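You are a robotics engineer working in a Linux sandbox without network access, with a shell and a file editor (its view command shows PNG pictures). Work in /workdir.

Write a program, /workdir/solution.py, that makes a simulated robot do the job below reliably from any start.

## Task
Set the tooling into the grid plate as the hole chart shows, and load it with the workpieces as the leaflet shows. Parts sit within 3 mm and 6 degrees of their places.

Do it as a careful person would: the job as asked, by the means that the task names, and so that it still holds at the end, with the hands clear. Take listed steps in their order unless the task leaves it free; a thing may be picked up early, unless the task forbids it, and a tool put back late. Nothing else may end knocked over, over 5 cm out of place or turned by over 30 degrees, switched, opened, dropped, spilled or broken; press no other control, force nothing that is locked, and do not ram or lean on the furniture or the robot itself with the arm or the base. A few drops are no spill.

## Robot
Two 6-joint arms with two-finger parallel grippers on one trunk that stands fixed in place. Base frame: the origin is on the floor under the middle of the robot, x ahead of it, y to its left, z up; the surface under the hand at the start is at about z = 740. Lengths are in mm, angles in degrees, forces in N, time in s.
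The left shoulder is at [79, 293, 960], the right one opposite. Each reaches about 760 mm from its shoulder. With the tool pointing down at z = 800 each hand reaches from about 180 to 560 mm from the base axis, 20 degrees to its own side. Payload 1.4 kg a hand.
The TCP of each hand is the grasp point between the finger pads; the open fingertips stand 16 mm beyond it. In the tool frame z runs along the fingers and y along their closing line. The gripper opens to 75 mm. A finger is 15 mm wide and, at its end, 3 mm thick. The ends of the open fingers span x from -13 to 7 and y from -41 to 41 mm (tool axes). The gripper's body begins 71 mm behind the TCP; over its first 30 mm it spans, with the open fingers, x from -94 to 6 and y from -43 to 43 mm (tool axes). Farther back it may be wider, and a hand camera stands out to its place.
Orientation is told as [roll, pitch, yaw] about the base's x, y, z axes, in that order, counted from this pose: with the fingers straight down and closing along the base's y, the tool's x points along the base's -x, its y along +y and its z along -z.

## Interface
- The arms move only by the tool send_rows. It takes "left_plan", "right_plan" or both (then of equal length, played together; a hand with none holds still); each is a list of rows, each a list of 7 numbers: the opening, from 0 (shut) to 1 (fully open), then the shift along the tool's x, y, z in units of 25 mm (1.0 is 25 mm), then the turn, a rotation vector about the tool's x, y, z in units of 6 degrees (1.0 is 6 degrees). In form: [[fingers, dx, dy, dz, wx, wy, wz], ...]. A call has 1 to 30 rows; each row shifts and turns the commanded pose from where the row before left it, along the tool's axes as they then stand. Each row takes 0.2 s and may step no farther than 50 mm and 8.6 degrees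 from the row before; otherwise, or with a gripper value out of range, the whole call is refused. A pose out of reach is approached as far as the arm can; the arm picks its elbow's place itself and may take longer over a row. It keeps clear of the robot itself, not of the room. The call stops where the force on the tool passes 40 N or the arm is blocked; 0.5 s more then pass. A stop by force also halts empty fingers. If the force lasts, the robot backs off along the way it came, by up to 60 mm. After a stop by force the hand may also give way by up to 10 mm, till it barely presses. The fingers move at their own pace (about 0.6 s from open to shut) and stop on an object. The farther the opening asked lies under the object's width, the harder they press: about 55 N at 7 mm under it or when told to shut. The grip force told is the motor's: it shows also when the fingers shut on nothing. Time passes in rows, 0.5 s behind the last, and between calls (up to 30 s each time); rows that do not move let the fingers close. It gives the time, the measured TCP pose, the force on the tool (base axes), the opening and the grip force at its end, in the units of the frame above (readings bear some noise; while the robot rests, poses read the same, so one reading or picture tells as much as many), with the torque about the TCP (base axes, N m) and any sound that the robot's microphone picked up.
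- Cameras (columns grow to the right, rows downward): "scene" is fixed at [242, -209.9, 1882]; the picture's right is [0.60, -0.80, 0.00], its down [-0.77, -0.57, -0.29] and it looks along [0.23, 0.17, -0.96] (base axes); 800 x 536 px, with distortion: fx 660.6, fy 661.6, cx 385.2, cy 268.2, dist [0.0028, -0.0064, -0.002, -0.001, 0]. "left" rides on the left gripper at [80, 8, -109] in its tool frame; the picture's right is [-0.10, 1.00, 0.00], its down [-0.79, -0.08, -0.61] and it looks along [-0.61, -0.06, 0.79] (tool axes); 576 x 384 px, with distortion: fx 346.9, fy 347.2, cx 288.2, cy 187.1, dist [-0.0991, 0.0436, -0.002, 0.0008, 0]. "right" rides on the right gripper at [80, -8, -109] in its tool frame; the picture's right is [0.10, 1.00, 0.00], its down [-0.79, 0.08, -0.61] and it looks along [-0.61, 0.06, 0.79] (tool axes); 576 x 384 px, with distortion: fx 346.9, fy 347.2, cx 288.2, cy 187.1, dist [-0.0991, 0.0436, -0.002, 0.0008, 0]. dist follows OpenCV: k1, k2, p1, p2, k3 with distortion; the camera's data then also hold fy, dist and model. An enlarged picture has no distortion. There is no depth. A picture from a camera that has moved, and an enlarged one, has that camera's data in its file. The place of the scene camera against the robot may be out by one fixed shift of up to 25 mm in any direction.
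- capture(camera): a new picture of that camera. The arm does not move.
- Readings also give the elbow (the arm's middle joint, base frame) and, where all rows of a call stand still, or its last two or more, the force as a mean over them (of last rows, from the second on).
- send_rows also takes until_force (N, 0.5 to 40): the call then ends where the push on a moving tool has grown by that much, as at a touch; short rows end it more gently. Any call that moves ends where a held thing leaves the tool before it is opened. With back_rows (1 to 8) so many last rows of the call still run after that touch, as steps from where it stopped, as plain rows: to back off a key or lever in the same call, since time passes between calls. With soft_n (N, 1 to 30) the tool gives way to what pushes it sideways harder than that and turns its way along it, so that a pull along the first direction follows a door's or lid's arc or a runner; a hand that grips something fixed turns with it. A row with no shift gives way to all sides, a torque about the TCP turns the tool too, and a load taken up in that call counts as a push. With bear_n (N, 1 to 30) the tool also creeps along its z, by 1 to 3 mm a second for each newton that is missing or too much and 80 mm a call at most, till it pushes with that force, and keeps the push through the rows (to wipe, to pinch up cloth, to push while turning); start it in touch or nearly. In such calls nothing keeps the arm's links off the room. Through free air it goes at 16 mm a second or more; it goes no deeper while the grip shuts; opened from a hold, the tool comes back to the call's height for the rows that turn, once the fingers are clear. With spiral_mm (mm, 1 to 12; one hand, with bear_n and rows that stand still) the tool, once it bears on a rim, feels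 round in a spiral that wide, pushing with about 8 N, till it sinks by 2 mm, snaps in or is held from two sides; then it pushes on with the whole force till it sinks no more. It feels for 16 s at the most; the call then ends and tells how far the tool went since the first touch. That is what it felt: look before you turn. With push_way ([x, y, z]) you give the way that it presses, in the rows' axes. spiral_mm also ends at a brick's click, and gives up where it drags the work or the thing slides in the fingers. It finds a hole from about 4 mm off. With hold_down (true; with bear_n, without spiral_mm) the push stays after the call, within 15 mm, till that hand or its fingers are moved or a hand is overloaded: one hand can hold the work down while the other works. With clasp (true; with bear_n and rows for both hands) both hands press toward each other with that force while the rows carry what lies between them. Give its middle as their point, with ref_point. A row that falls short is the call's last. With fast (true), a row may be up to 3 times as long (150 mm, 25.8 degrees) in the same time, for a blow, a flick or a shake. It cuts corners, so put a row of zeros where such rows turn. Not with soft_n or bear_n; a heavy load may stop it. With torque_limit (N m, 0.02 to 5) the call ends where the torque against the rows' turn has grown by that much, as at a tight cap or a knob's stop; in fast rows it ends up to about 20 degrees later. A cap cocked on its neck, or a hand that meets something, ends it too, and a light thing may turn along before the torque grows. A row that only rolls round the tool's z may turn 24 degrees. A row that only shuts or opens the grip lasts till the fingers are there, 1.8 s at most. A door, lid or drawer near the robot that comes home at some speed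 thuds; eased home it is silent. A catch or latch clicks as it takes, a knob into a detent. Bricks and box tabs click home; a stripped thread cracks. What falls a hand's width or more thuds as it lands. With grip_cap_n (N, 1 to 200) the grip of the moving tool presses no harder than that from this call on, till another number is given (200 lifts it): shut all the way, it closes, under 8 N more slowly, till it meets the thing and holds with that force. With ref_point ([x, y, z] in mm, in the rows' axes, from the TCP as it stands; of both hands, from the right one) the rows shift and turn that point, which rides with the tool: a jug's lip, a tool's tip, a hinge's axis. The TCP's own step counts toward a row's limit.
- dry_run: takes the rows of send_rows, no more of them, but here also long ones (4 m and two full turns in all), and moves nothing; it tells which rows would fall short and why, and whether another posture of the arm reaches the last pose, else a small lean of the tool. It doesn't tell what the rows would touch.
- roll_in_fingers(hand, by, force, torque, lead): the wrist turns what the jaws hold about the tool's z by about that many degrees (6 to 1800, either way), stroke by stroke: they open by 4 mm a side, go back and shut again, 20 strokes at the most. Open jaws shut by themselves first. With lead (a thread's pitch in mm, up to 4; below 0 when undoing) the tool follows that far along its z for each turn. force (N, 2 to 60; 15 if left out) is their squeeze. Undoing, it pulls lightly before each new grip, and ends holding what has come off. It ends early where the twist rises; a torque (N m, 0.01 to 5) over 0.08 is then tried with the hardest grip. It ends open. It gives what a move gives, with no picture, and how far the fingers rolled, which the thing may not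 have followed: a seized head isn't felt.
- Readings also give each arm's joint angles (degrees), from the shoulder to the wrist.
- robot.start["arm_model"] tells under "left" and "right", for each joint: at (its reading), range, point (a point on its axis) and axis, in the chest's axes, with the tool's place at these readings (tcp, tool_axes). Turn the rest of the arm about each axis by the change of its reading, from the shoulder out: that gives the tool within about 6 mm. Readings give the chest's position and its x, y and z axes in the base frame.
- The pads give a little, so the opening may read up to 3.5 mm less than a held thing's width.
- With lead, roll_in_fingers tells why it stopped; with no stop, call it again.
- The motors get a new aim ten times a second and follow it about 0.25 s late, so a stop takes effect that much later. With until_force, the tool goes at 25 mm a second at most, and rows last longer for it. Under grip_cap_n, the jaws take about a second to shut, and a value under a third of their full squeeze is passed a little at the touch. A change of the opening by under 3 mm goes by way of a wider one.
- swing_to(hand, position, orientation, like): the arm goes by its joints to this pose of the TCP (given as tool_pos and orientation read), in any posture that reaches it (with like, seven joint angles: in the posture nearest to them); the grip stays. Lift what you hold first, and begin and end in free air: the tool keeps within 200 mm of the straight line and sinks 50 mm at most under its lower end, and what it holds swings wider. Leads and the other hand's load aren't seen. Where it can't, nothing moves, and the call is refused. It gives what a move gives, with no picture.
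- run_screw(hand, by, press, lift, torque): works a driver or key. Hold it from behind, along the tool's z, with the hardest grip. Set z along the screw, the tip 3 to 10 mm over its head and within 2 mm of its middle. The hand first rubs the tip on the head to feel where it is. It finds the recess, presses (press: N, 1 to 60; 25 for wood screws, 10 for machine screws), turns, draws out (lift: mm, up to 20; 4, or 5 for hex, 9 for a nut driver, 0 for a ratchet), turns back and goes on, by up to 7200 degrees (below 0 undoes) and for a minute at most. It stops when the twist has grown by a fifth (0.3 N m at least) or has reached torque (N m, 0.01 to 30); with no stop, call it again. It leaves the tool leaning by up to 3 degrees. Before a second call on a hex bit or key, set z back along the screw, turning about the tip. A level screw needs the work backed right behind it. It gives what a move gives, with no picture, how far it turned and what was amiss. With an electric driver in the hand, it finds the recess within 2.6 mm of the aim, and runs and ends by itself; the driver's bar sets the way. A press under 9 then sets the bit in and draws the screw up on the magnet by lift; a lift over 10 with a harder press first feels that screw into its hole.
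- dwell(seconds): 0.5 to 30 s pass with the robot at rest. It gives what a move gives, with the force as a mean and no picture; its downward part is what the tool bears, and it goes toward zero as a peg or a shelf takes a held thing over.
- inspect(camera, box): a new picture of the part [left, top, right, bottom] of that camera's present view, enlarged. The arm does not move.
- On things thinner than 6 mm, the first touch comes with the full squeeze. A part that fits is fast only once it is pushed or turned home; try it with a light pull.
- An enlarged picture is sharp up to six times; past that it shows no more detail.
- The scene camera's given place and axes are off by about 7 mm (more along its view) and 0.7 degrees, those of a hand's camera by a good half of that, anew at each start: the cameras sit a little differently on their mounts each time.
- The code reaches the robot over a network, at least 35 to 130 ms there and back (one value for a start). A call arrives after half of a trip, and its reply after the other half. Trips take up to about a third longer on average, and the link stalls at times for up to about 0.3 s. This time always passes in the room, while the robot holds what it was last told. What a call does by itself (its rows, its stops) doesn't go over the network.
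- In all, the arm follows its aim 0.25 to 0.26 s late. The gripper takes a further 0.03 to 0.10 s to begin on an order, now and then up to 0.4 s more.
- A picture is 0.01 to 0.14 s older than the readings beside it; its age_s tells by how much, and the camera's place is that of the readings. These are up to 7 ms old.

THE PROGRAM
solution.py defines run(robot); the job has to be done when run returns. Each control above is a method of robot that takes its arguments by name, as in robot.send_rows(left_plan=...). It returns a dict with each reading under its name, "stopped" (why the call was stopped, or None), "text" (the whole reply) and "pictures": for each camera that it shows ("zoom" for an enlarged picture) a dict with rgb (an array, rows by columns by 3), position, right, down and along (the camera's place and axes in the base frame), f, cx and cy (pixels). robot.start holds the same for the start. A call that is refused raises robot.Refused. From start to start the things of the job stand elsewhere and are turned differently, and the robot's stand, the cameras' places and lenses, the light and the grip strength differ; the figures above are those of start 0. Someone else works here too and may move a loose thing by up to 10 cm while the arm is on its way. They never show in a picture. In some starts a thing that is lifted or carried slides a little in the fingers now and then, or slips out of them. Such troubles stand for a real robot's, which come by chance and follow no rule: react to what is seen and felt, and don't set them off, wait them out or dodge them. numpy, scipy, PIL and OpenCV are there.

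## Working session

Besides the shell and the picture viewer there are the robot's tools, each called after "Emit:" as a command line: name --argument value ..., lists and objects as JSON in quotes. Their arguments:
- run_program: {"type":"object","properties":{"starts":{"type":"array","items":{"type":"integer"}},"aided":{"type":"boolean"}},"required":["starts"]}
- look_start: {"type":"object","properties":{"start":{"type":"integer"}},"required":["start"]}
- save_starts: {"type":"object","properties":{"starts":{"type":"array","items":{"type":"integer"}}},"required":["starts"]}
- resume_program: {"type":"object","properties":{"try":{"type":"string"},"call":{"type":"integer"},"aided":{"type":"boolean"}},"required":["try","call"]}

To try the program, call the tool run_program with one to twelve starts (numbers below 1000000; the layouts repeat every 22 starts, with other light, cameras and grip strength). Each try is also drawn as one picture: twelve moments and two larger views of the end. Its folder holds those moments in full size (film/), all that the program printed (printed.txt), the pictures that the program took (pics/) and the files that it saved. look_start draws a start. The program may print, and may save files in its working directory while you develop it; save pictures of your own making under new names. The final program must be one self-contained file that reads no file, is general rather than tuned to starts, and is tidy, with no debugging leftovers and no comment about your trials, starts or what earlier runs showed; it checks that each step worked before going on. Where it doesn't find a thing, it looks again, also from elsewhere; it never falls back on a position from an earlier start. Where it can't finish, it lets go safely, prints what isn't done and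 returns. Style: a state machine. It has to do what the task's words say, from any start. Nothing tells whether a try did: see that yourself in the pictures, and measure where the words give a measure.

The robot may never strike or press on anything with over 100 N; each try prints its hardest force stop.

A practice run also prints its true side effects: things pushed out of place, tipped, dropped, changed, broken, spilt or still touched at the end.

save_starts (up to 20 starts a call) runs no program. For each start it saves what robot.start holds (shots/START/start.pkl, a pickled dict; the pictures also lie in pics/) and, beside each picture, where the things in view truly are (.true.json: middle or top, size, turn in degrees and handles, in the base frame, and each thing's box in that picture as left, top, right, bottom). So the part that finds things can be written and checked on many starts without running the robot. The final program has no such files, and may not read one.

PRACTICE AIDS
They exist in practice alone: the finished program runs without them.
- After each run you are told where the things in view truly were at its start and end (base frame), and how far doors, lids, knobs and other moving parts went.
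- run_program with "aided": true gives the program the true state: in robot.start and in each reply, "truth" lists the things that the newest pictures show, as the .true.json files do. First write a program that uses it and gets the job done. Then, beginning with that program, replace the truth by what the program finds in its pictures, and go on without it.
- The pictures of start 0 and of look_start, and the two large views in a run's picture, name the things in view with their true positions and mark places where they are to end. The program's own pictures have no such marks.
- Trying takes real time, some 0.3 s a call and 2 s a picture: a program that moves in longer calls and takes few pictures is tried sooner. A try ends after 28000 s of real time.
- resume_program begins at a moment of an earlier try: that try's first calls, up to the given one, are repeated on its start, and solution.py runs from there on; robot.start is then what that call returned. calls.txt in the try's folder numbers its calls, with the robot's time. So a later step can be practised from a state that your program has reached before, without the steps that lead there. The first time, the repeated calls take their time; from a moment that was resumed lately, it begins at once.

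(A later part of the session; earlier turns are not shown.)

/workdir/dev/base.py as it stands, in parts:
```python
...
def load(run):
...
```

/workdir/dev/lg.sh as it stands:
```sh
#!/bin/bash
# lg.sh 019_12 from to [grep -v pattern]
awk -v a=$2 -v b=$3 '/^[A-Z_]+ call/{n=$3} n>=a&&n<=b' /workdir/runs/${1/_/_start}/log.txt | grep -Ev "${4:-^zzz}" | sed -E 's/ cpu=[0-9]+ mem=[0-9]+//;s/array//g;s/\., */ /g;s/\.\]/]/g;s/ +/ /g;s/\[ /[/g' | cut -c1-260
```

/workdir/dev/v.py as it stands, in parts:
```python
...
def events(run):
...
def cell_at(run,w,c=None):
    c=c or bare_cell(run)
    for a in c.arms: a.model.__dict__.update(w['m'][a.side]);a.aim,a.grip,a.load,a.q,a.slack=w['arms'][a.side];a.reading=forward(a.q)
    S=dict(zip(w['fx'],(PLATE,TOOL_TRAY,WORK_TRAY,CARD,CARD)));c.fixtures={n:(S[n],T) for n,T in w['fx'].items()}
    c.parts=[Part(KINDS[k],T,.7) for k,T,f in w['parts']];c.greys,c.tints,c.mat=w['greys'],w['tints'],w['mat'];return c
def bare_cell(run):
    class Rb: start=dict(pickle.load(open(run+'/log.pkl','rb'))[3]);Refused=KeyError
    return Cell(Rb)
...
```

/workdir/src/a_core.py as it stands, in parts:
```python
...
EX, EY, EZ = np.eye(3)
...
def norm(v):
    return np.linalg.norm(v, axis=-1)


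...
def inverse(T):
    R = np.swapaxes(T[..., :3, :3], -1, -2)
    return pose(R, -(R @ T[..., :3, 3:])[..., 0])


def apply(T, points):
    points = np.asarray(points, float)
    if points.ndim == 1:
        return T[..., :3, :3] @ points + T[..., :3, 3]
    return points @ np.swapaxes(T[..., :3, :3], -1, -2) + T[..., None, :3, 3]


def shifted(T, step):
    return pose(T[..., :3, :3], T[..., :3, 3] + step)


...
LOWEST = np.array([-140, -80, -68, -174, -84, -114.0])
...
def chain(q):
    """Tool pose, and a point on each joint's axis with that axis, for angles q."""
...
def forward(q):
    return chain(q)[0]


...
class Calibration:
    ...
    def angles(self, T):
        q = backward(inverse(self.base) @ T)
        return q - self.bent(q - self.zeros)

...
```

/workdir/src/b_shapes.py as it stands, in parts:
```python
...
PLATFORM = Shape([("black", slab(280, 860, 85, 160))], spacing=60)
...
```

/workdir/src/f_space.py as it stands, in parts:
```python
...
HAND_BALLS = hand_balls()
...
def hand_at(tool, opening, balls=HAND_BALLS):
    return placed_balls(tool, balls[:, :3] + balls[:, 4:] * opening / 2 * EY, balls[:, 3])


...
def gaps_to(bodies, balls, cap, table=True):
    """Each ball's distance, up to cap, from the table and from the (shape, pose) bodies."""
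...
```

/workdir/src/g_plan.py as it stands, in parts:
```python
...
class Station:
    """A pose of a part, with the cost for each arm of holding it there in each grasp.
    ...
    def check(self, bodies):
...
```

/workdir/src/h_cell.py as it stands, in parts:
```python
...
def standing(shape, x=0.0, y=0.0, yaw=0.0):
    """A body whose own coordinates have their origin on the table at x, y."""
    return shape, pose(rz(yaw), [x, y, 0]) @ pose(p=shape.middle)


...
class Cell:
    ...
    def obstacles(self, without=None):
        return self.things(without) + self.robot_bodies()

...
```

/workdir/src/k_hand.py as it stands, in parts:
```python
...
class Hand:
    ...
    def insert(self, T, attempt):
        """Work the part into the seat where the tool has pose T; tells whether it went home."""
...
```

```bash
cd /workdir && cat dev/rec.py | head -80; sed -n 160,166p runs/021_start104/calls.txt | cut -c1-300; ls runs/021_start104 runs/021_start104/film; cat src/a_core.py | sed -n 95,258p
```

```text
import sys,pickle,time,traceback
np.set_printoptions(precision=2,suppress=True,linewidth=200)
class Rec:
    def __init__(s,robot):
        global REC;REC=s;s.tag='';s.txt=open('log.txt','w')
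        s.r=robot;s.start=robot.start;s.Refused=robot.Refused;s.f=open('log.pkl','wb');s.n=0;s.truth=robot.start.get('truth');s.t=0;s.put('start',{},robot.start)
    def put(s,name,kw,r,dt=0):
        s.truth=r.get('truth',s.truth);s.t=r.get('time_s',s.t);s.last=r
        r=dict(r);r['pictures']={c:{k:v for k,v in p.items() if k!='rgb'} for c,p in r.get('pictures',{}).items()}
        pickle.dump((s.n,name,kw,r,dt),s.f);s.f.flush();s.n+=1
    def note(s,**kw):
        pickle.dump((s.n-1,'note',kw,{},0),s.f);s.f.flush()
    def say(s,*a):
        print(*a,file=s.txt,flush=True)
    def state(s,job,st):
        import resource
        s.tag=st.name;s.say('%s call %d t=%.0f cpu=%.0f mem=%d'%(st.name,s.n-1,s.t,time.process_time(),resource.getrusage(0).ru_maxrss/1024),job.place.name if job.place else '')
        c=job.cell
        if st.name in('CHOOSE','PLAN','SEARCH','SURVEY'):
            s.note(tag='world',state=st.name,m={a.side:dict(a.model.__dict__) for a in c.arms},fx={n:T for n,(_,T) in c.fixtures.items()},parts=[(p.kind.name,p.T,p.failures) for p in c.parts],greys=c.greys,tints=c.tints,mat=c.mat,
              filled=[c.parts.index(p.part) if p.part else None for p in job.places],place=job.places.index(job.place) if job.place else None,part=c.parts.index(job.part) if job.part in c.parts else None,
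              arms={a.side:(a.aim,a.grip,a.load,a.q,a.slack) for a in c.arms},scene=c.rig.scene_camera)
    def __getattr__(s,name):
        def f(**kw):
            t=time.time();r=getattr(s.r,name)(**kw);s.put(name,kw,r,time.time()-t);return r
        return f
160 213.7 s inspect
161 216.5 s send_rows
162 216.6 s inspect
163 219.9 s send_rows
164 220.7 s swing_to
165 221.5 s swing_to
166 224.3 s send_rows
runs/021_start104:
calls.txt
film
film.png
log.pkl
log.txt
pics
printed.txt
solution.py

runs/021_start104/film:
00_0s.png
01_38s.png
02_86s.png
03_128s.png
04_186s.png
05_326s.png
06_458s.png
07_700s.png
08_824s.png
09_963s.png
10_1187s.png
11_1348s.png
    return points @ np.swapaxes(T[..., :3, :3], -1, -2) + T[..., None, :3, 3]


def shifted(T, step):
    return pose(T[..., :3, :3], T[..., :3, 3] + step)


def nudged(T, twist):
    """T shifted by twist[:3] and turned about its own origin by twist[3:]."""
    return pose(turn(twist[3:]) @ T[:3, :3], T[:3, 3] + twist[:3])


def difference(A, B):
    """The twist that takes pose B to pose A."""
    R = A[..., :3, :3] @ np.swapaxes(B[..., :3, :3], -1, -2)
    return np.concatenate([A[..., :3, 3] - B[..., :3, 3], turn_vector(R)], -1)


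def grid(*values):
    """All combinations of the given values, one flat array for each argument."""
    return [a.ravel().astype(float) for a in np.meshgrid(*values, indexing="ij")]


# ------------------------------------------------------------------- kinematics
# An arm's frame lies on its first axis at shoulder height.  Its six angles are
# zero with the upper arm upright, the forearm ahead and the fingers down.

DOWN = np.diag([-1.0, 1.0, -1.0])
SHOULDER, UPPER_ARM = np.array([20.0, 0, 0]), np.array([0, 0, 264.0])
FOREARM, WRIST = np.array([245.0, 0, 60.05]), np.array([0, 0, -74.05])
HAND = np.array([-44.0, 0, -166.27])
LOWEST = np.array([-140, -80, -68, -174, -84, -114.0])
HIGHEST = np.array([140, 112, 80, -5, 84, 114.0])
STIFFNESS = np.radians([80, 75, 80, 12, 10, 10])


def chain(q):
    """Tool pose, and a point on each joint's axis with that axis, for angles q."""
    R1 = rz(q[..., 0])
    R2 = R1 @ ry(q[..., 1])
    R3 = R2 @ ry(q[..., 2])
    R4 = R3 @ ry(q[..., 3])
    R5 = R4 @ rx(q[..., 4])
    R6 = R5 @ rz(q[..., 5])
    shoulder = R1 @ SHOULDER
    elbow = shoulder + R2 @ UPPER_ARM
    wrist = elbow + R3 @ FOREARM
    hand = wrist + R4 @ WRIST
    points = np.stack([0 * hand, shoulder, elbow, wrist, hand, hand], -2)
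    axes = np.stack([R1[..., 2], R1[..., 1], R1[..., 1], R1[..., 1], R4[..., 0], R5[..., 2]], -2)
    return pose(R6 @ DOWN, hand + R6 @ HAND), points, axes


def forward(q):
    return chain(q)[0]


def jacobian(q, at=None):
    """Twist of the tool (or of the point at, riding on it) per degree of each joint."""
    T, points, axes = chain(q)
    at = T[:3, 3] if at is None else at
    return np.vstack([np.radians(np.cross(axes, at - points)).T, axes.T])


def backward(T):
    """Joint angles for tool poses; a pose that is too far gives a straight elbow."""
    R = T[..., :3, :3] @ DOWN
    hand = T[..., :3, 3] - R @ HAND
    q1 = heading(hand)
    R = rz(-q1) @ R
    pitch = np.degrees(np.arctan2(R[..., 0, 2], R[..., 2, 2]))
    q5 = np.degrees(np.arcsin(np.clip(-R[..., 1, 2], -1, 1)))
    q6 = np.degrees(np.arctan2(R[..., 1, 0], R[..., 1, 1]))
    wrist = (rz(-q1) @ hand[..., None])[..., 0] - ry(pitch) @ WRIST - SHOULDER
    a, b = norm(UPPER_ARM), norm(FOREARM)
    bend = np.arccos(np.clip((norm(wrist) ** 2 - a * a - b * b) / (2 * a * b), -1, 1))
    q2 = np.degrees(np.arctan2(wrist[..., 0], wrist[..., 2])
                    - np.arctan2(b * np.sin(bend), a + b * np.cos(bend)))
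    q3 = np.degrees(bend - np.arctan2(FOREARM[0], FOREARM[2]))
    return np.stack([q1, q2, q3, pitch - q2 - q3, q5, q6], -1)


def joint_room(q):
    """Degrees left to the nearest joint limit."""
    return np.minimum(q - LOWEST, HIGHEST - q).min(-1)


def weight_torque(q):
    """Rough torque (N m) of the arm's own weight about each joint."""
    T, p, axes = chain(q)
    masses = [(1.5, (p[..., 1, :] + p[..., 2, :]) / 2), (1.0, (p[..., 2, :] + p[..., 3, :]) / 2),
              (0.5, (p[..., 3, :] + p[..., 4, :]) / 2), (0.4, apply(T, [-44, 0, -131])),
              (0.7, apply(T, [-44, 0, -90]))]
    torque = np.zeros(q.shape)
    for last, (mass, at) in enumerate(masses, 2):
        lever = at[..., None, :] - p
        moment = lever[..., 0] * axes[..., 1] - lever[..., 1] * axes[..., 0]
        torque[..., :last] += 9.81e-3 * mass * moment[..., :last]
    return torque


def strain(q, force, point=(0, 0, 0)):
    """How far beyond q the soft joints are commanded to push with a force (N) at a point of the tool."""
    T, points, axes = chain(q)
    levers = np.cross(axes, apply(T, point)[..., None, :] - points) / 1000
    return (levers @ force[..., None])[..., 0] / STIFFNESS


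class Calibration:
    """Where a hand and its camera truly are, given the angles that the motors read."""

    PLAY = np.array([0.15, 0.03, 0.0, 0.0, 0.09, 0.05])
    SAG = np.array([0, 0.04, 0.03, 0.3, 0.6, 0])
    WOBBLE = np.array([0.04, 0.025, 0.025, 0.03, 0.04, 0.03])
    # Expected size of each error: base pose, joint zeros, sag, camera mount.
    SPREAD = np.array([30, 30, 15, 1, 1.5, 3, 1, 2, 2, 3, 3, 3,
                       1e-3, 0.03, 0.03, 0.1, 0.2, 1e-3, 3, 3, 4, 0.3, 0.3, 0.3])

    def __init__(self, base, mount):
        self.given_base, self.given_mount = base, mount
        self.samples = []
        self.use(np.zeros(len(self.SPREAD)))

    def use(self, errors):
        self.errors = errors
        self.base = nudged(self.given_base, errors[:6])
        self.zeros, self.sag = errors[6:12], self.SAG + errors[12:18]
        self.mount = nudged(self.given_mount, errors[18:])

    def bent(self, q):
        return self.zeros + self.sag * weight_torque(q)

    def tool(self, q):
        return self.base @ forward(q + self.bent(q))

    def angles(self, T):
        q = backward(inverse(self.base) @ T)
        return q - self.bent(q - self.zeros)

    def camera_spread(self, q, wobble):
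        """Covariance of the camera's pose where each joint may be off by wobble."""
        J = jacobian(q, (forward(q) @ self.mount)[:3, 3]) * wobble
        J = np.kron(np.eye(2), self.base[:3, :3]) @ J
        return J @ J.T + np.diag([0.1] * 3 + [0.015] * 3) ** 2

    def learn(self, q, camera, covariance):
        """Add a camera pose measured on the plate and fit the errors anew."""
        spread = covariance + self.camera_spread(q, self.WOBBLE)
        self.samples.append((q, camera, np.linalg.inv(np.linalg.cholesky(spread))))
        angles, cameras, whiten = map(np.array, zip(*self.samples))

        def misfit(errors):
            self.use(errors)
            return (whiten @ difference(self.tool(angles) @ self.mount, cameras)[..., None])[..., 0]

        errors = self.errors
        for round_ in range(3):
            r = misfit(errors)
            trust = 1 / np.sqrt(1 + min(round_, 1) * (norm(r)[:, None] / 6) ** 2)
            J = np.stack([((misfit(errors + 1e-3 * step) - r) * trust).ravel() * 1e3
                          for step in np.diag(self.SPREAD)], 1)
            pull = J.T @ (r * trust).ravel() + errors / self.SPREAD
            errors = errors - self.SPREAD * np.linalg.solve(J.T @ J + np.eye(len(errors)), pull)
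        return norm(misfit(errors))
```

```bash
cd /workdir && cat dev/v.py | head -70 && cat dev/boot.py
```

```text
"""v.py run tag kindsubstr [from] [count] : montage of the views behind notes"""
import sys;sys.path.insert(0,'/workdir/dev')
from ld import *
from l_run import *
import glob,time
REC.say=lambda *a:None
def events(run):
    L=base.load(run);V=[];last=None;world=None
    for e in L:
        if e[1]=='inspect': last=e
        if e[1]=='note':
            n=e[2]
            if 'view' in n: V.append((last,n))
            elif n.get('tag')=='world': world=n
            elif n.get('tag') in('measured','held','shown'): yield e[0],n,V[len(V)-n.get('views',1):],world
def mk(run,x):
    last,n=x;v=View(base.pic(run,last),last[2]['camera'],n['view']);v.note=n;v.n=last[0];v.truth=last[3].get('truth')
    if n.get('tool') is not None: v.own_hand=fingers_at(n['tool'],n['op']+.6)
    return v
def crop(v,shape,T,size=300,pad=1.25,draw=True):
    c=v.project(T[:3,3]);r=shape.radius*pad*v.f/v.depth(T[:3,3]);s=size/2/r
    w=copy.copy(v);w.rgb=cv2.warpAffine(v.rgb,np.array([[s,0,size/2-s*c[0]],[0,s,size/2-s*c[1]]]),(size,size),flags=cv2.INTER_CUBIC);w.f=v.f*s;w.middle=(v.middle-c)*s+size/2
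    return overlay(w,[(shape,T)] if draw else [])
def cell_at(run,w,c=None):
    c=c or bare_cell(run)
    for a in c.arms: a.model.__dict__.update(w['m'][a.side]);a.aim,a.grip,a.load,a.q,a.slack=w['arms'][a.side];a.reading=forward(a.q)
    S=dict(zip(w['fx'],(PLATE,TOOL_TRAY,WORK_TRAY,CARD,CARD)));c.fixtures={n:(S[n],T) for n,T in w['fx'].items()}
    c.parts=[Part(KINDS[k],T,.7) for k,T,f in w['parts']];c.greys,c.tints,c.mat=w['greys'],w['tints'],w['mat'];return c
def bare_cell(run):
    class Rb: start=dict(pickle.load(open(run+'/log.pkl','rb'))[3]);Refused=KeyError
    return Cell(Rb)
if __name__=='__main__':
    ims=[];lab=[];draw='-n' not in sys.argv
    for a in sys.argv[1:]:
        if a=='-n': continue
        r,tag,k,*rest=a.split(':');frm,cnt=[int(x) for x in rest]+[0,99][len(rest):];run='runs/'+r.replace('_','_start')
        for n,note,V,_ in events(run):
            if n>=frm and note['tag'].startswith(tag) and k in note['k']+'$' and cnt>0:
                cnt-=1
                for x in V[:3]: v=mk(run,x);ims.append(crop(v,KINDS[note['k']].shape,note['T'],draw=draw));lab.append('%s %d'%(note['tag'][0],v.n))
    mont(ims[:24],6 if len(ims)>12 else 4,(240,240) if len(ims)>12 else None,labels=lab)
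def boot(robot,n=14):
    rig=Rig(Rec(robot))
    for a in rig.arms.values(): a.move(a.parked)
    for y in (0,150,-150):
        v=rig.look('scene',[[x,y+d,15] for x in(400,700) for d in(-200,200)]);T0=v.T
        f=locate_by_lattice(v,False)
        if f: break
    M=f[0]@inverse(T0);c=apply(inverse(M),[0,0,22]);c=T0[:3,3]+(c-T0[:3,3])*(22-T0[2,3])/(c[2]-T0[2,3])
    F=inverse(pose(rz(-heading(M[:3,0])),[c[0],c[1],0]));rig.move_frame(F);rig.scene_camera=f[0];REC.note(view=f[0],tag='scene')
    for a in rig.arms.values():
        az,el,di,ro,li=grid(np.arange(-110,111,10),[35,45,55,65,75],[200,260,320,400,480],[-30,0,30],[5,14])
        done=[]
        for k in range(n):
            T=looking_at(a,np.array([0,0,22.]),az,el,di,li,ro);q=a.model.angles(T)
            _,P,_=chain(q);P=apply(a.model.base,P.reshape(-1,3)).reshape(-1,6,3)
            ok=(joint_room(q)>0)&(q[:,2]>-55)&(T[:,2,3]>90)&(T[:,0,3]<60)&(P[:,4,0]<70)&(P[:,4,2]>150)&(norm((T[:,:2,3]-a.model.base[:2,3]))>220)&(T[:,0,3]-a.model.base[0,3]>150)&(a.sign*(a.model.base[1,3]-T[:,1,3])<420)
            if len(a.model.samples)<2: ok&=(di>=320)&(li>10)&(ro==0)
            sc=np.array([1.5,1,1,1,1,.7])
            i=np.argmax(np.where(ok,np.min([norm((q-d)*sc) for d in done],0) if done else -abs(q[:,4:]).sum(1),-1e9));done.append(q[i])
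            up=lambda q:q-[0,15,0,0,0,0]
            a.move(up(a.commanded),up(q[i]),q[i],q[i]);v=rig.look(a.side,HOLES,50 if k<4 else 20);T0=v.T
            f=locate_by_lattice(v,len(a.model.samples)>=4)
            if f:
                REC.note(view=f[0],tag='cal',cov=f[1],q=a.q+a.slack,h=a.side)
                r=a.model.learn(a.q+a.slack,*f)
            else: print('no plate',q[i])
        a.move(up(a.commanded),a.parked)
    L,R=(rig.arms[s].model.base[:3,3] for s in('left','right'))
    rig.F=pose(rz(heading(L-R)-90),[*(L+R)[:2]/2,0])@pose(p=[-60,0,-740])
    REC.note(tag='models',F=rig.F,m={s:dict(a.model.__dict__) for s,a in rig.arms.items()})
    return rig
def best_look(a,X,az,el,di,li=(12,),zmin=45):
    az,el,di,li,ro=grid(az,el,di,li,[0,-20,20])
    T=looking_at(a,X,az,el,di,li,ro);q=a.model.angles(T);C=T@a.model.mount
    ok=(joint_room(q)>0)&(T[:,2,3]>zmin+15)&(C[:,2,3]>zmin+15)&(T[:,0,3]<110)&(apply(T,[-44,0,-166])[:,0]<80)&(norm((T[:,:2,3]-a.model.base[:2,3]))>220)&(C[:,0,3]-a.model.base[0,3]>110)&(a.sign*(a.model.base[1,3]-T[:,1,3])<420)
    if not ok.any(): return None
    return q[np.argmin(np.where(ok,np.arange(len(ok)),1e9))]
def hop(a,q,d=14): a.move(a.commanded-[0,d,0,0,0,0],q-[0,d,0,0,0,0],q)
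```

```bash
cd /workdir && cat > dev/oor.py <<'E'
import sys,glob,pickle,numpy as np
np.set_printoptions(precision=1,suppress=True,linewidth=200)
for d in sorted(glob.glob('runs/0%s*'%sys.argv[1])):
    try: f=open(d+'/log.pkl','rb')
    except: continue
    k=0
    while True:
        try: n,name,kw,r,dt=pickle.load(f)
        except Exception: break
        if name in('send_rows','swing_to') and (r.get('stopped') or 'out of reach' in r.get('text','')):
            side='left' if 'left_plan' in kw or kw.get('hand')=='left' else 'right'
            sg=1 if side=='left' else -1
            q=(np.delete(r[side+'_joint angles'],2)-[0,0,90,90,90,0])*[-sg,1,1,1,sg,sg]
            k+=1
            if k<=int(sys.argv[2]):
                ex=[l for l in r['text'].split('\n') if 'reach' in l or 'stop' in l]
                print(d[5:],n,side,q,np.array(r[side+'_tool_pos']),np.array(r[side+'_ft_force']),' | '.join(ex)[:230])
E
python dev/oor.py 2[01] 5
```

```text
020_start66 200 left [-27.7  38.5   4.8 -92.3  13.7  12. ] [565.3  69.2 853.8] [-2.3  2.4  0.2] stopped in row 10 (left hand): the held thing left the tool; the commanded pose is now the measured one
020_start66 535 right [-15.4  62.4 -32.1 -71.2 -34.4 -55.5] [ 649.  -529.2  819.6] [ 0.4 -0.4  0.3] stopped in row 10 (right hand): the held thing left the tool; the commanded pose is now the measured one
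020_start79 344 left [-11.4  64.6 -40.8 -52.8  16.6  35.8] [645.1 204.9 800.9] [ 1.1 -0.5 -0.4] stopped (left hand): the held thing left the tool; the commanded pose is now the measured one
020_start83 250 left [-30.4  54.9 -14.7 -74.9   2.2  -2.8] [549.3  22.5 777. ] [-2.3  1.6  1. ] stops so far: 1, the hardest at 40 N | stopped in row 2 (left hand): the force on the tool passed its limit at 40 N (the readings are from after the stop); the commanded pose is now the measured one
020_start83 830 right [  32.    48.7  -22.9  -37.7  -10.7 -105.1] [501.5 -12.  844. ] [-4.9 -3.5 -1.6] stops so far: 2, the hardest at 40 N | stopped in row 8 (right hand): the arm was blocked; the commanded pose is now the measured one
021_start102 518 right [ 24.7  29.7  15.3 -88.9  -0.7  -8.5] [513.7 -86.  855.1] [2.  0.9 0.2] stopped in row 7 (right hand): the held thing left the tool; the commanded pose is now the measured one
021_start103 160 right [ 22.5  80.9 -62.3 -73.6  -4.9  -6.8] [713.5 -39.5 806.5] [-3.4 -0.8 -0.7] stops so far: 1, the hardest at 40 N | stopped in row 9 (right hand): the force on the tool passed its limit at 40 N (the readings are from after the stop); the commanded pose is now the measured one
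021_start103 207 right [ 20.   80.4 -61.3 -75.3   7.2   3.9] [717.1 -42.4 810.1] [ 3.6  1.1 -1.7] stops so far: 2, the hardest at 40 N | stopped in row 9 (right hand): the force on the tool passed its limit at 40 N (the readings are from after the stop); the commanded pose is now the measured one
021_start103 259 right [ 20.2  81.7 -61.5 -73.    7.    4. ] [707.4 -43.9 790.3] [-1.5 -0.2 -0.1] stops so far: 3, the hardest at 40 N | stopped in row 9 (right hand): the force on the tool passed its limit at 40 N (the readings are from after the stop); the commanded pose is now the measured one
021_start104 163 left [-30.1 -10.7  67.3 -89.   40.1  44.5] [316.2 248.2 844.5] [0.  0.8 1.6] left hand out of reach, approached as far as the arm can: row 11 (row 11: the arm would meet the robot's body; short by 22.0 mm and 5.0 degrees)
021_start104 170 left [-27.   -3.9  60.8 -80.2  35.   38.3] [310.1 254.4 829.9] [ 1.1 -0.7 -0.5] left hand out of reach, approached as far as the arm can: row 16 (row 16: the arm would meet the robot's body; short by 7.0 mm and 7.0 degrees)
021_start104 177 left [-29.8 -10.4  63.5 -81.2  40.1  43.7] [313.1 252.  850.1] [ 0.4 -1.   0.7] left hand out of reach, approached as far as the arm can: row 17 (row 17: the arm would meet the robot's body; short by 27.0 mm and 0.0 degrees)
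021_start104 184 left [-26.9  -4.2  61.3 -80.7  34.8  37.9] [309.5 255.3 829.2] [ 1.4 -0.2  0.6] left hand out of reach, approached as far as the arm can: row 16 (row 16: the arm would meet the robot's body; short by 6.0 mm and 7.0 degrees)
021_start104 243 left [-29.7 -10.7  63.6 -81.5  39.8  43.6] [313.6 250.9 850.7] [-0.3  0.5  1.4] left hand out of reach, approached as far as the arm can: row 16 (row 16: the arm would meet the robot's body; short by 27.0 mm and 0.0 degrees)
021_start90 170 left [   2.8   38.5   19.6 -110.   -30.1  -23.1] [580.3 256.8 818. ] [-0.5 -0.4 -0.5] stopped in row 10 (left hand): the held thing left the tool; the commanded pose is now the measured one
021_start97 815 right [-16.   80.3 -63.9 -57.2   3.4   2.7] [ 692.5 -473.4  782. ] [ 6.8 -1.2 -0.5] stops so far: 1, the hardest at 40 N | stopped in row 8 (right hand): the force on the tool passed its limit at 40 N (the readings are from after the stop); the commanded pose is now the measured one
021_start97 821 right [-15.7  78.9 -62.1 -51.2   3.7   4. ] [ 669.2 -462.7  774.8] [ 8.6 -2.2 -0.9] stops so far: 2, the hardest at 40 N | stopped in row 2 (right hand): the force on the tool passed its limit at 40 N (the readings are from after the stop); the commanded pose is now the measured one
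021_start97 823 right [-15.5  79.6 -64.4 -51.5   3.5   4. ] [ 676.7 -464.   781.3] [ 5.4 -0.9  1.2] stops so far: 3, the hardest at 40 N | stopped in row 1 (right hand): the force on the tool passed its limit at 40 N (the readings are from after the stop); the commanded pose is now the measured one
```

```bash
cd /workdir && grep -n "PLATFORM" src/*.py | head -3; cat > /tmp/a.py <<'E'
import sys;sys.path.insert(0,'/workdir/dev')
from v import *
np.set_printoptions(precision=1,suppress=True,linewidth=200)
run='runs/021_start104';c=bare_cell(run);a=c.arms[0];print(a.origin)
import glob
for d in sorted(glob.glob('runs/0*')):
  try: f=open(d+'/log.pkl','rb')
  except: continue
  k=0
  while True:
    try: n,name,kw,r,dt=pickle.load(f)
    except Exception: break
    if name=='send_rows' and "robot's body" in r.get('text',''):
        k+=1
        if k>6: continue
        side='left' if 'left_plan' in kw else 'right';sg=1 if side=='left' else -1
        q=(np.delete(r[side+'_joint angles'],2)-[0,0,90,90,90,0])*[-sg,1,1,1,sg,sg]
        o=a.origin*[1,sg,1]
        T=shifted(forward(q),o);B=hand_at(T,40)
        g=gaps_to([(PLATFORM,shifted(standing(PLATFORM,40)[1],740*EZ))],B,200,table=False)
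        i=g.argmin();_,p,ax=chain(q)
        print(d[5:],n,q,'cam',B[-1,:3],'gap',g.min().round(),HAND_BALLS[i],'cam-axis',norm(B[-1,:2]-o[:2]).round(),'hand',p[4]+o)
E
python /tmp/a.py
```

```text
src/b_shapes.py:143:PLATFORM = Shape([("black", slab(280, 860, 85, 160))], spacing=60)
src/h_cell.py:51:        return [(shape, self.trunk @ T) for shape, T in (standing(PLATFORM, 40), standing(TRUNK))]
[ 60.  299.9 960. ]
009_start0 96 [-55.   10.2  44.3 -90.6  26.2  42.6] cam [169.4  51.4 870.9] gap -36.0 [  87.    -8.  -118.    23.7    0. ] cam-axis 272.0 hand [233.   52.9 995.4]
009_start20 106 [-48.9   9.6  46.4 -85.1  22.6  41.8] cam [171.   86.6 869.7] gap -33.0 [  87.    -8.  -118.    23.7    0. ] cam-axis 240.0 hand [248.6  83.8 986.1]
009_start3 72 [-33.8  -7.9  63.2 -87.5  29.9  49.9] cam [179.6 149.6 867.9] gap -24.0 [  87.     8.  -118.    23.7    0. ] cam-axis 192.0 hand [236.2 182.  991.6]
021_start104 163 [-30.1 -10.7  67.3 -89.   40.1  44.5] cam [182.3 188.8 854.3] gap -21.0 [  87.     8.  -118.    23.7    0. ] cam-axis 165.0 hand [229.3 201.8 985.4]
021_start104 170 [-27.   -3.9  60.8 -80.2  35.   38.3] cam [177.6 202.2 864.5] gap -26.0 [  87.     8.  -118.    23.7    0. ] cam-axis 153.0 hand [252.  202.1 982.9]
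021_start104 177 [-29.8 -10.4  63.5 -81.2  40.1  43.7] cam [179.5 192.6 866.6] gap -24.0 [  87.     8.  -118.    23.7    0. ] cam-axis 161.0 hand [235.6 199.3 994.5]
021_start104 184 [-26.9  -4.2  61.3 -80.7  34.8  37.9] cam [176.4 203.5 863.9] gap -27.0 [  87.     8.  -118.    23.7    0. ] cam-axis 151.0 hand [250.7 203.2 982.3]
021_start104 243 [-29.7 -10.7  63.6 -81.5  39.8  43.6] cam [180.1 192.2 867.1] gap -24.0 [  87.     8.  -118.    23.7    0. ] cam-axis 161.0 hand [235.6 199.8 995.2]
021_start104 250 [-30.3 -10.5  63.5 -80.7  40.4  44.7] cam [178.5 190.6 866.4] gap -25.0 [  87.     8.  -118.    23.7    0. ] cam-axis 161.0 hand [234.2 198.1 994.5]
```

View /workdir/runs/021_start104/film/05_326s.png

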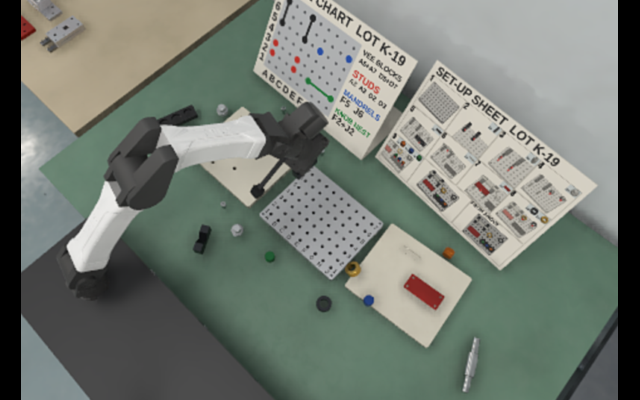

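```bash
cd /workdir; dev/lg.sh 021_103 150 330 'sight|align|^CHOOSE' | cut -c1-170
```

```text
EXAMINE call 150 t=184 stud at A3
 measure stud 0.77/0.28 [131.13 32.22 19.23] [2.1 -0.11 4.2 ] tilt 0 2
PLAN call 155 t=221 stud at A3
 plan 14.4 [('right', ([-75 -100 28]), ([22 79 -56 -75 -5 -7]), ([15 29 41 -122 1 -2])), ('right', ([-25 100 28]), ([15 32 28 -100 1 -2]), ([34 55 -16 -79 -1 -5]))] [inf 
PICK call 155 t=221 stud at A3
 settle [-0.11 1.01 -1.29] load 0.0 -0.1
STOP ['pick', 'grip', 'glide', 'play'] stopped in row 9 (right hand): the force on the tool passed its limit at 40 N (the readings are from after the stop); the commanded
RECOVER call 160 t=245 stud at A3
 glide [-2.16 0.45 -4.35] [-0.21 0.5 -0.01] [-5.9 -1.8 -1.3]
EXAMINE call 165 t=251 stud at A3
 measure stud 0.45/0.33 [130.09 31.45 17.8 ] [-1.04 -0.77 1.29] tilt 0 2
SEARCH call 169 t=257 stud at A3
 found stud [130. 31. 16] 0.71
EXAMINE call 197 t=285 stud at A3
 measure stud 0.78/0.27 [131.37 32.1 19.24] [1.1 0.65 3.52] tilt 0 2
PLAN call 202 t=302 stud at A3
 plan 14.4 [('right', ([-75 -100 28]), ([20 79 -56 -75 7 4]), ([15 29 41 -122 1 -2])), ('right', ([-25 100 28]), ([15 32 28 -100 1 -2]), ([34 55 -16 -79 -1 -5]))] [inf 14
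PICK call 202 t=302 stud at A3
 settle [0.58 1.15 -1.36] load 0.0 -0.0
STOP ['pick', 'grip', 'glide', 'play'] stopped in row 9 (right hand): the force on the tool passed its limit at 40 N (the readings are from after the stop); the commanded
RECOVER call 207 t=325 stud at A3
 glide [-8.36 0.11 -16.17] [-0.82 2.19 -0.02] [-5.1 -2.1 -1.8]
EXAMINE call 212 t=330 stud at A3
 measure stud 0.46/0.29 [130.62 31.88 18.36] [-0.75 -0.22 1.85] tilt 0 2
SEARCH call 216 t=336 stud at A3
 found stud [131. 32. 15] 0.71
EXAMINE call 241 t=365 stud at A3
 measure stud 0.78/0.25 [131.32 32.05 19.03] [0.64 0.37 3.91] tilt 0 2
PLAN call 246 t=381 stud at A3
 plan 14.1 [('right', ([-75 -100 28]), ([22 79 -56 -75 -3 -5]), ([15 29 41 -122 1 -2])), ('right', ([-25 100 28]), ([15 32 28 -100 1 -2]), ([34 55 -16 -79 -1 -5]))] [inf 
PICK call 246 t=381 stud at A3
 settle [0.95 2.22 6.55] load 0.0 +0.6
EXAMINE call 250 t=402 stud at A3
 measure stud 0.76/0.34 [131.12 31.99 19.23] [-0.19 -0.06 2.72] tilt 0 2
PLAN call 254 t=408 stud at A3
 plan 14.2 [('right', ([-75 -100 28]), ([20 79 -56 -76 7 4]), ([15 29 41 -122 1 -2])), ('right', ([-25 100 28]), ([15 32 28 -100 1 -2]), ([34 55 -16 -79 -1 -5]))] [inf 14
PICK call 254 t=408 stud at A3
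 settle [-2.33 -0.58 -4.43] load 0.4 -0.8
STOP ['pick', 'grip', 'glide', 'play'] stopped in row 9 (right hand): the force on the tool passed its limit at 40 N (the readings are from after the stop); the commanded
RECOVER call 259 t=430 stud at A3
 glide [-10.03 0.1 -16.81] [-0.83 2.22 -0.02] [-23.5 -8.5 -1.4]
EXAMINE call 264 t=435 stud at D3
 measure stud 0.46/0.29 [129.93 33.2 18.14] [-1.19 1.21 1.64] tilt 1 2
SEARCH call 268 t=442 stud at D3
 found stud [130. 32. 16] 0.71
EXAMINE call 293 t=470 stud at D3
 measure stud 0.79/0.29 [131.61 32.38 18.89] [1.44 0.85 3.1 ] tilt 0 2
PLAN call 298 t=486 stud at D3
 plan 14.3 [('right', ([-75 -100 28]), ([22 79 -57 -75 -3 -5]), ([15 29 41 -122 1 -2])), ('right', ([-25 25 28]), ([15 34 21 -89 1 -2]), ([26 51 -11 -75 3 2]))] [inf 14.3
PICK call 298 t=486 stud at D3
 settle [2.48 2.92 12.21] load 0.0 +0.6
EXAMINE call 302 t=507 stud at D3
 measure stud 0.78/0.31 [131.84 32.14 19.87] [0.23 -0.24 3.37] tilt 0 2
PLAN call 306 t=513 stud at D3
 plan 13.3 [('right', ([-75 -100 28]), ([23 78 -53 -77 -5 -7]), ([15 30 42 -124 1 -2])), ('right', ([-25 25 28]), ([15 34 21 -89 1 -2]), ([26 51 -11 -75 3 2]))] [inf 13.2
PICK call 306 t=513 stud at D3
 settle [-1.09 1.14 -2.97] load 0.4 -0.2
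 glide [4.65 -1.11 4.13] [0.6 -1.38 -0.21] [-8.1 -3. 2.4]
 glide [0.93 -0.33 1.47] [0.04 -0.2 -0.1 ] [0. -0.2 0.1]
 opening 11.5 of 13
 glide [0.23 0.27 7.36] [0.15 -0.39 -0.04] [-6.2 -2. -1.4]
CARRY call 315 t=541 stud at D3
 hold 0.67 (first 0.66) [-2.07 0.51 1.61 0.41 -0.06 -0.26] opening 11.5
 target [-75. -100. 28] True 0.4
PUT call 318 t=546 stud at D3
 hold 0.64 (first 0.64) [-0.31 0.08 0.55 0.11 0.35 0.23] opening 11.5
 approach cost -2.4 way 1, reverse -1.6
 settle [-0.14 -1.27 -0.64] load 0.5 -0.2
 glide [-0.56 0.23 0.45] [-0.04 -0.13 -0.22] [-2.9 0.1 5.1]
 glide [-0.02 0.23 -2.51] [-0.05 0.02 -0.24] [4.8 1.3 -1.8]
 glide [-3.02 0.2 -5.88] [-0.12 0.21 -0.33] [4.8 1.9 -5.1]
 glide [-2.08 -0.7 -0.47] [-0.08 0.28 -0.51] [-1.2 0.5 6. ]
 INSERT stud 0 rise -0.5 [15. 29. 42. -124. 1. -2] True
 glide [-1.49 0.52 -2.22] [-0.08 0.29 -0. ] [0.3 -0.1 -1.8]
EXAMINE call 330 t=565 stud at D3
 measure stud 0.77/0.51 [-75.46 -100.66 29.4 ] [-0.46 -0.66 0.9 ] tilt 0 2
```

```bash
cd /workdir && dev/lg.sh 021_96 186 256 '^CHOOSE' | cut -c1-250;  dev/lg.sh 021_96 471 486 '^CHOOSE' | cut -c1-250; python dev/v.py 021_96:measured:stud:186:4 021_103:measured:stud:165:1 021_103:measured:stud:212:1
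```

```text
EXAMINE call 188 t=272 stud at A3
 measure stud 0.74/0.48 [124.3 131.82 16.72] [-0.35 0.14 1.07] tilt 0 2
PLAN call 193 t=287 stud at A3
 plan 28.1 [('left', 'anyhow 0 0 0', ([-27 78 -50 -84 -3 -45]), None)] [inf inf inf 28.07]
PICK call 193 t=287 stud at A3
 settle [-0.24 -2.3 0.66] load 0.0 +0.1
 sight 0.71 [-2.9 0.15 -0.72]
 align -0.92
 glide [1.57 -2.95 3.6 ] [-0.28 -0.43 -0.18] [-8.2 3.8 1.1]
 glide [1.8 0.54 3.11] [-0.15 -0.26 0.06] [2.5 -1.4 -0.5]
 opening 0.0 of 19
 glide [-1.49 1.93 -6.06] [0.6 0.56 0.2 ] [8.7 -3.9 -1.5]
EXAMINE call 204 t=308 stud at A3
 measure stud 0.30/0.27 [129.44 157.6 22. ] [5.14 25.78 5.49] tilt 22 2
SEARCH call 208 t=313 stud at A3
 found stud [160. 80. 5] 0.48
 measure stud 0.67/0.45 [160.34 78.2 7.7 ] [0.03 -1.84 2.8 ] tilt 90 2
EXAMINE call 240 t=366 stud at A3
 measure stud 0.70/0.46 [160.89 79.61 8.93] [0.55 1.41 2.37] tilt 90 2
PLAN call 244 t=372 stud at A3
EXAMINE call 244 t=372 stud at D3
 measure stud 0.67/0.44 [160.1 78.15 8.21] [-0.79 -1.46 1.66] tilt 90 2
PLAN call 248 t=381 stud at D3
EXAMINE call 248 t=381 stud at A2
 measure stud 0.67/0.42 [160.46 79.28 8.71] [0.36 1.13 2.16] tilt 90 2
PLAN call 252 t=390 stud at A2
EXAMINE call 252 t=390 stud at D2
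 measure stud 0.68/0.46 [160.26 78.01 7.97] [-0.21 -1.26 1.42] tilt 90 2
PLAN call 256 t=399 stud at D2
EXAMINE call 256 t=399 shaft at A6-D6
 measure shaft 0.64/0.64 [126.61 -60.11 11.97] [-1.49 -0.52 2.32] tilt 90 2
EXAMINE call 471 t=773 stud at D2
 measure stud 0.67/0.45 [160.09 78.39 7.67] [-0.17 0.38 1.12] tilt 90 2
PLAN call 477 t=790 stud at D2
EXAMINE call 477 t=790 stud at D2
 measure stud 0.68/0.45 [160.85 79.71 9.39] [0.76 1.32 2.84] tilt 90 2
PLAN call 481 t=800 stud at D2
EXAMINE call 481 t=800 stud at D2
 measure stud 0.69/0.44 [160.31 79.14 8.37] [-0.54 -0.58 1.81] tilt 90 2
PLAN call 485 t=809 stud at D2
EXAMINE call 485 t=809 mandrel at J6
 measure mandrel 0.80/0.51 [-171.7 -52.35 17.63] [1.75 -0.88 -0.17] tilt 0 2
```

View /tmp/m.png

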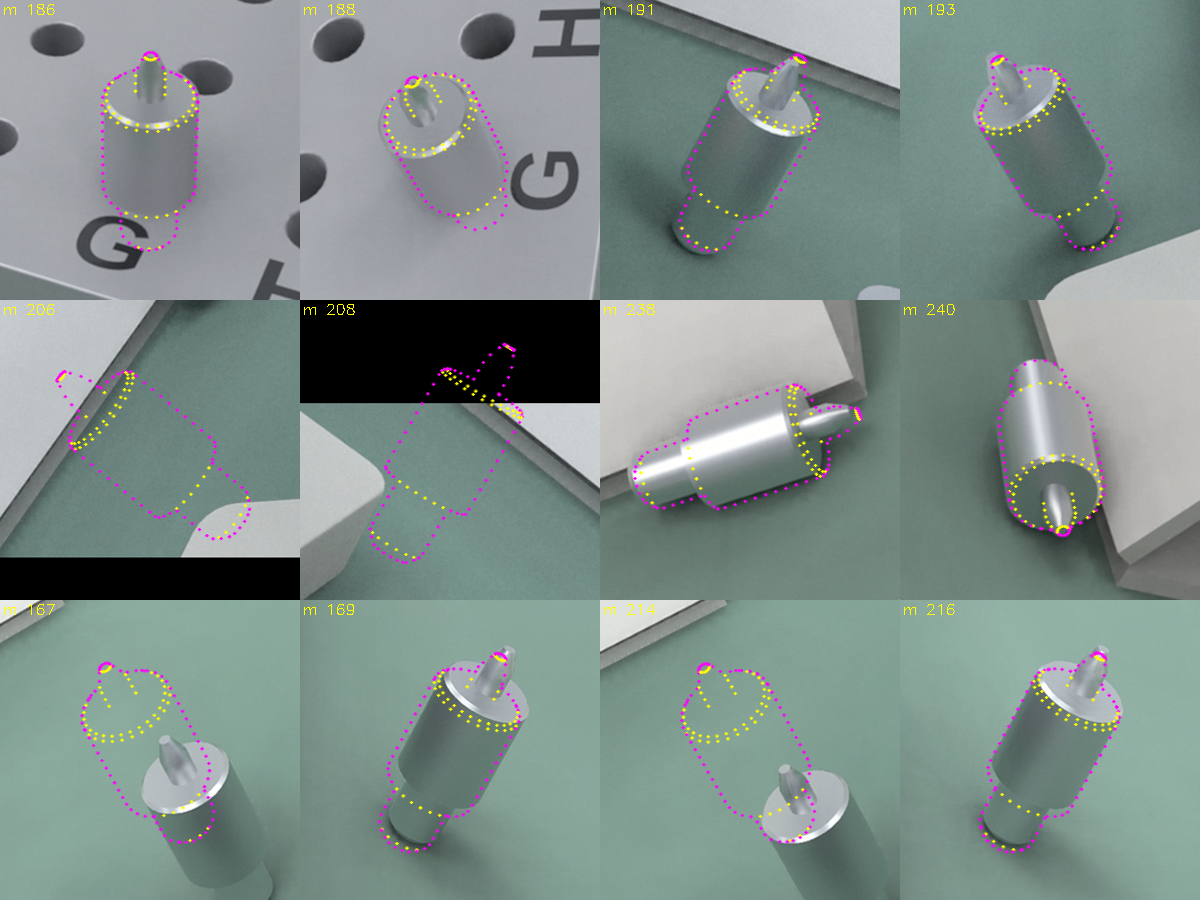

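```bash
cd /workdir && cat > /tmp/a.py <<'E'
import sys;sys.path.insert(0,'/workdir/dev')
from v import *
import a_core
np.set_printoptions(precision=1,suppress=True,linewidth=200)
run='runs/021_start96'
for n,note,V,w in events(run):
    if n>=193: break
L=base.load(run)
w=[e[2] for e in L if e[1]=='note' and e[2].get('tag')=='world' and e[0]==193][0]
c=cell_at(run,w)
print([a.model.base[:3,3] for a in c.arms],[a.model.zeros for a in c.arms])
for p in c.parts: print(p.kind.name,p.T[:3,3],end='; ')
print()
p=min(c.parts,key=lambda p:norm(p.T[:2,3]-[124,132]))
def best(st):
    for a,o in zip(c.arms,st.options):
        if np.isfinite(o).any():
            i=o.argmin();print('  ',a.side,o[i].round(1),a.model.angles(st.tools[i]),apply(st.tools[i],HAND_BALLS[-1,:3]),apply(inverse(st.tools[i]),p.T[:3,3]))
        else: print('  ',a.side,'none')
st=Station(p.kind,p.T,c.arms,leeway=1);best(st)
st.check(list(c.fixtures.values()));best(st)
a_core.LOWEST[2]=-78
st=Station(p.kind,p.T,c.arms,leeway=1);best(st)
st.check(list(c.fixtures.values()));best(st)
st.check(c.obstacles(p));best(st)
L=base.load('runs/021_start103')
for e in L:
    if 163<=e[0]<=169:
        r=e[3]
        if 'right_joint angles' in r: print(e[0],e[1],r['time_s'],(np.delete(r['right_joint angles'],2)-[0,0,90,90,90,0])*[1,1,1,1,-1,-1],r['right_tool_pos'],r['right_ft_force'])
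        elif e[1]=='inspect': print(e[0],e[2],r['pictures']['zoom']['position'],r['pictures']['zoom'].get('age_s'))
        elif 'view' in e[2]: print('   ',e[2]['view'][:3,3])
E
python /tmp/a.py
```

```text
[array([-502.9,  433.5,  216.9]), array([-517.3, -165.7,  218.7])] [array([ 0. ,  1.2, -0.9,  5.2,  0.5,  2.9]), array([ 0.1,  0.4,  0.3,  0.3, -1.1,  3.1])]
knob nest [-24.3 226.4  17.6]; brass ring [-152.5 -178.1    3.8]; mandrel [-173.5  -51.5   17.8]; mandrel [-17.3 404.4  14.2]; black ring [ -69.9 -227.4   16.1]; vee block [ -0.8 491.4  14.5]; nameplate [   7.2 -304.    20.8]; blue knob [ -57.9 -425.9    9. ]; green knob [-125.1 -110.8    8.8]; orange knob [ -80.9 -309.    20.8]; stud [139.5 453.5  15.5]; stud [-260.3  278.1   14. ]; stud [-75.  -50.4  28.8]; vee block [-123.5  276.8    6.9]; stud [124.3 131.8  16.5]; shaft [128.1 -59.6   9.6]; 
   left 3.2 [-26.1  77.4 -47.1 -89.6   1.8  -1.6] [-14.2 200.7  25.9] [ 3.4  0.  12.2]
   right 6.8 [ 25.4  81.8 -56.2 -80.4  -1.9  -6. ] [-25.8  81.2  26.7] [ 1.9  0.  15.7]
   left none
   right none
   left 3.2 [-26.1  77.4 -47.1 -89.6   1.8  -1.6] [-14.2 200.7  25.9] [ 3.4  0.  12.2]
   right 6.8 [ 25.4  81.8 -56.2 -80.4  -1.9  -6. ] [-25.8  81.2  26.7] [ 1.9  0.  15.7]
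   left 29.6 [-26.   89.1 -75.6 -66.7   1.6  -1.4] [-12.9 200.2  43.8] [ 4.5  0.  13.8]
   right none
   left 30.4 [-23.9  87.1 -75.6 -57.7 -10.  -14.1] [ 12.2 231.2  63.2] [ 6.7  0.  16.6]
   right none
163 send_rows 247.6 [ 22.4  82.2 -61.  -74.6  -4.9  -6.8] [709.4, -42.4, 785.3] [1.0, 0.3, 0.1]
164 send_rows 248.3 [ 22.4  82.2 -61.  -74.6  -4.9  -6.8] [709.4, -42.4, 785.3] [1.9, -0.2, -0.1]
165 send_rows 250.7 [ 22.4  79.5 -62.3 -70.2  -4.9  -6.8] [707.5, -42.8, 813.6] [-5.9, -1.8, -1.3]
166 send_rows 253.2 [ 20.3  60.2 -48.2 -44.8   3.  -54.4] [615.3, -46.8, 884.5] [6.4, 1.8, 0.4]
167 {'camera': 'right', 'box': [234, 84, 339, 153]} [498.7 -31.1 951. ] 0.024
    [-82.3  47.3 204.1]
168 send_rows 257.4 [ 11.2  57.6 -36.8 -54.4  23.5  71.4] [658.8, -153.4, 859.7] [0.1, -0.1, -0.8]
169 {'camera': 'right', 'box': [223, 87, 328, 157]} [ 629.9 -275.9  907.3] 0.045
    [  54.4 -198.7  161.5]
```

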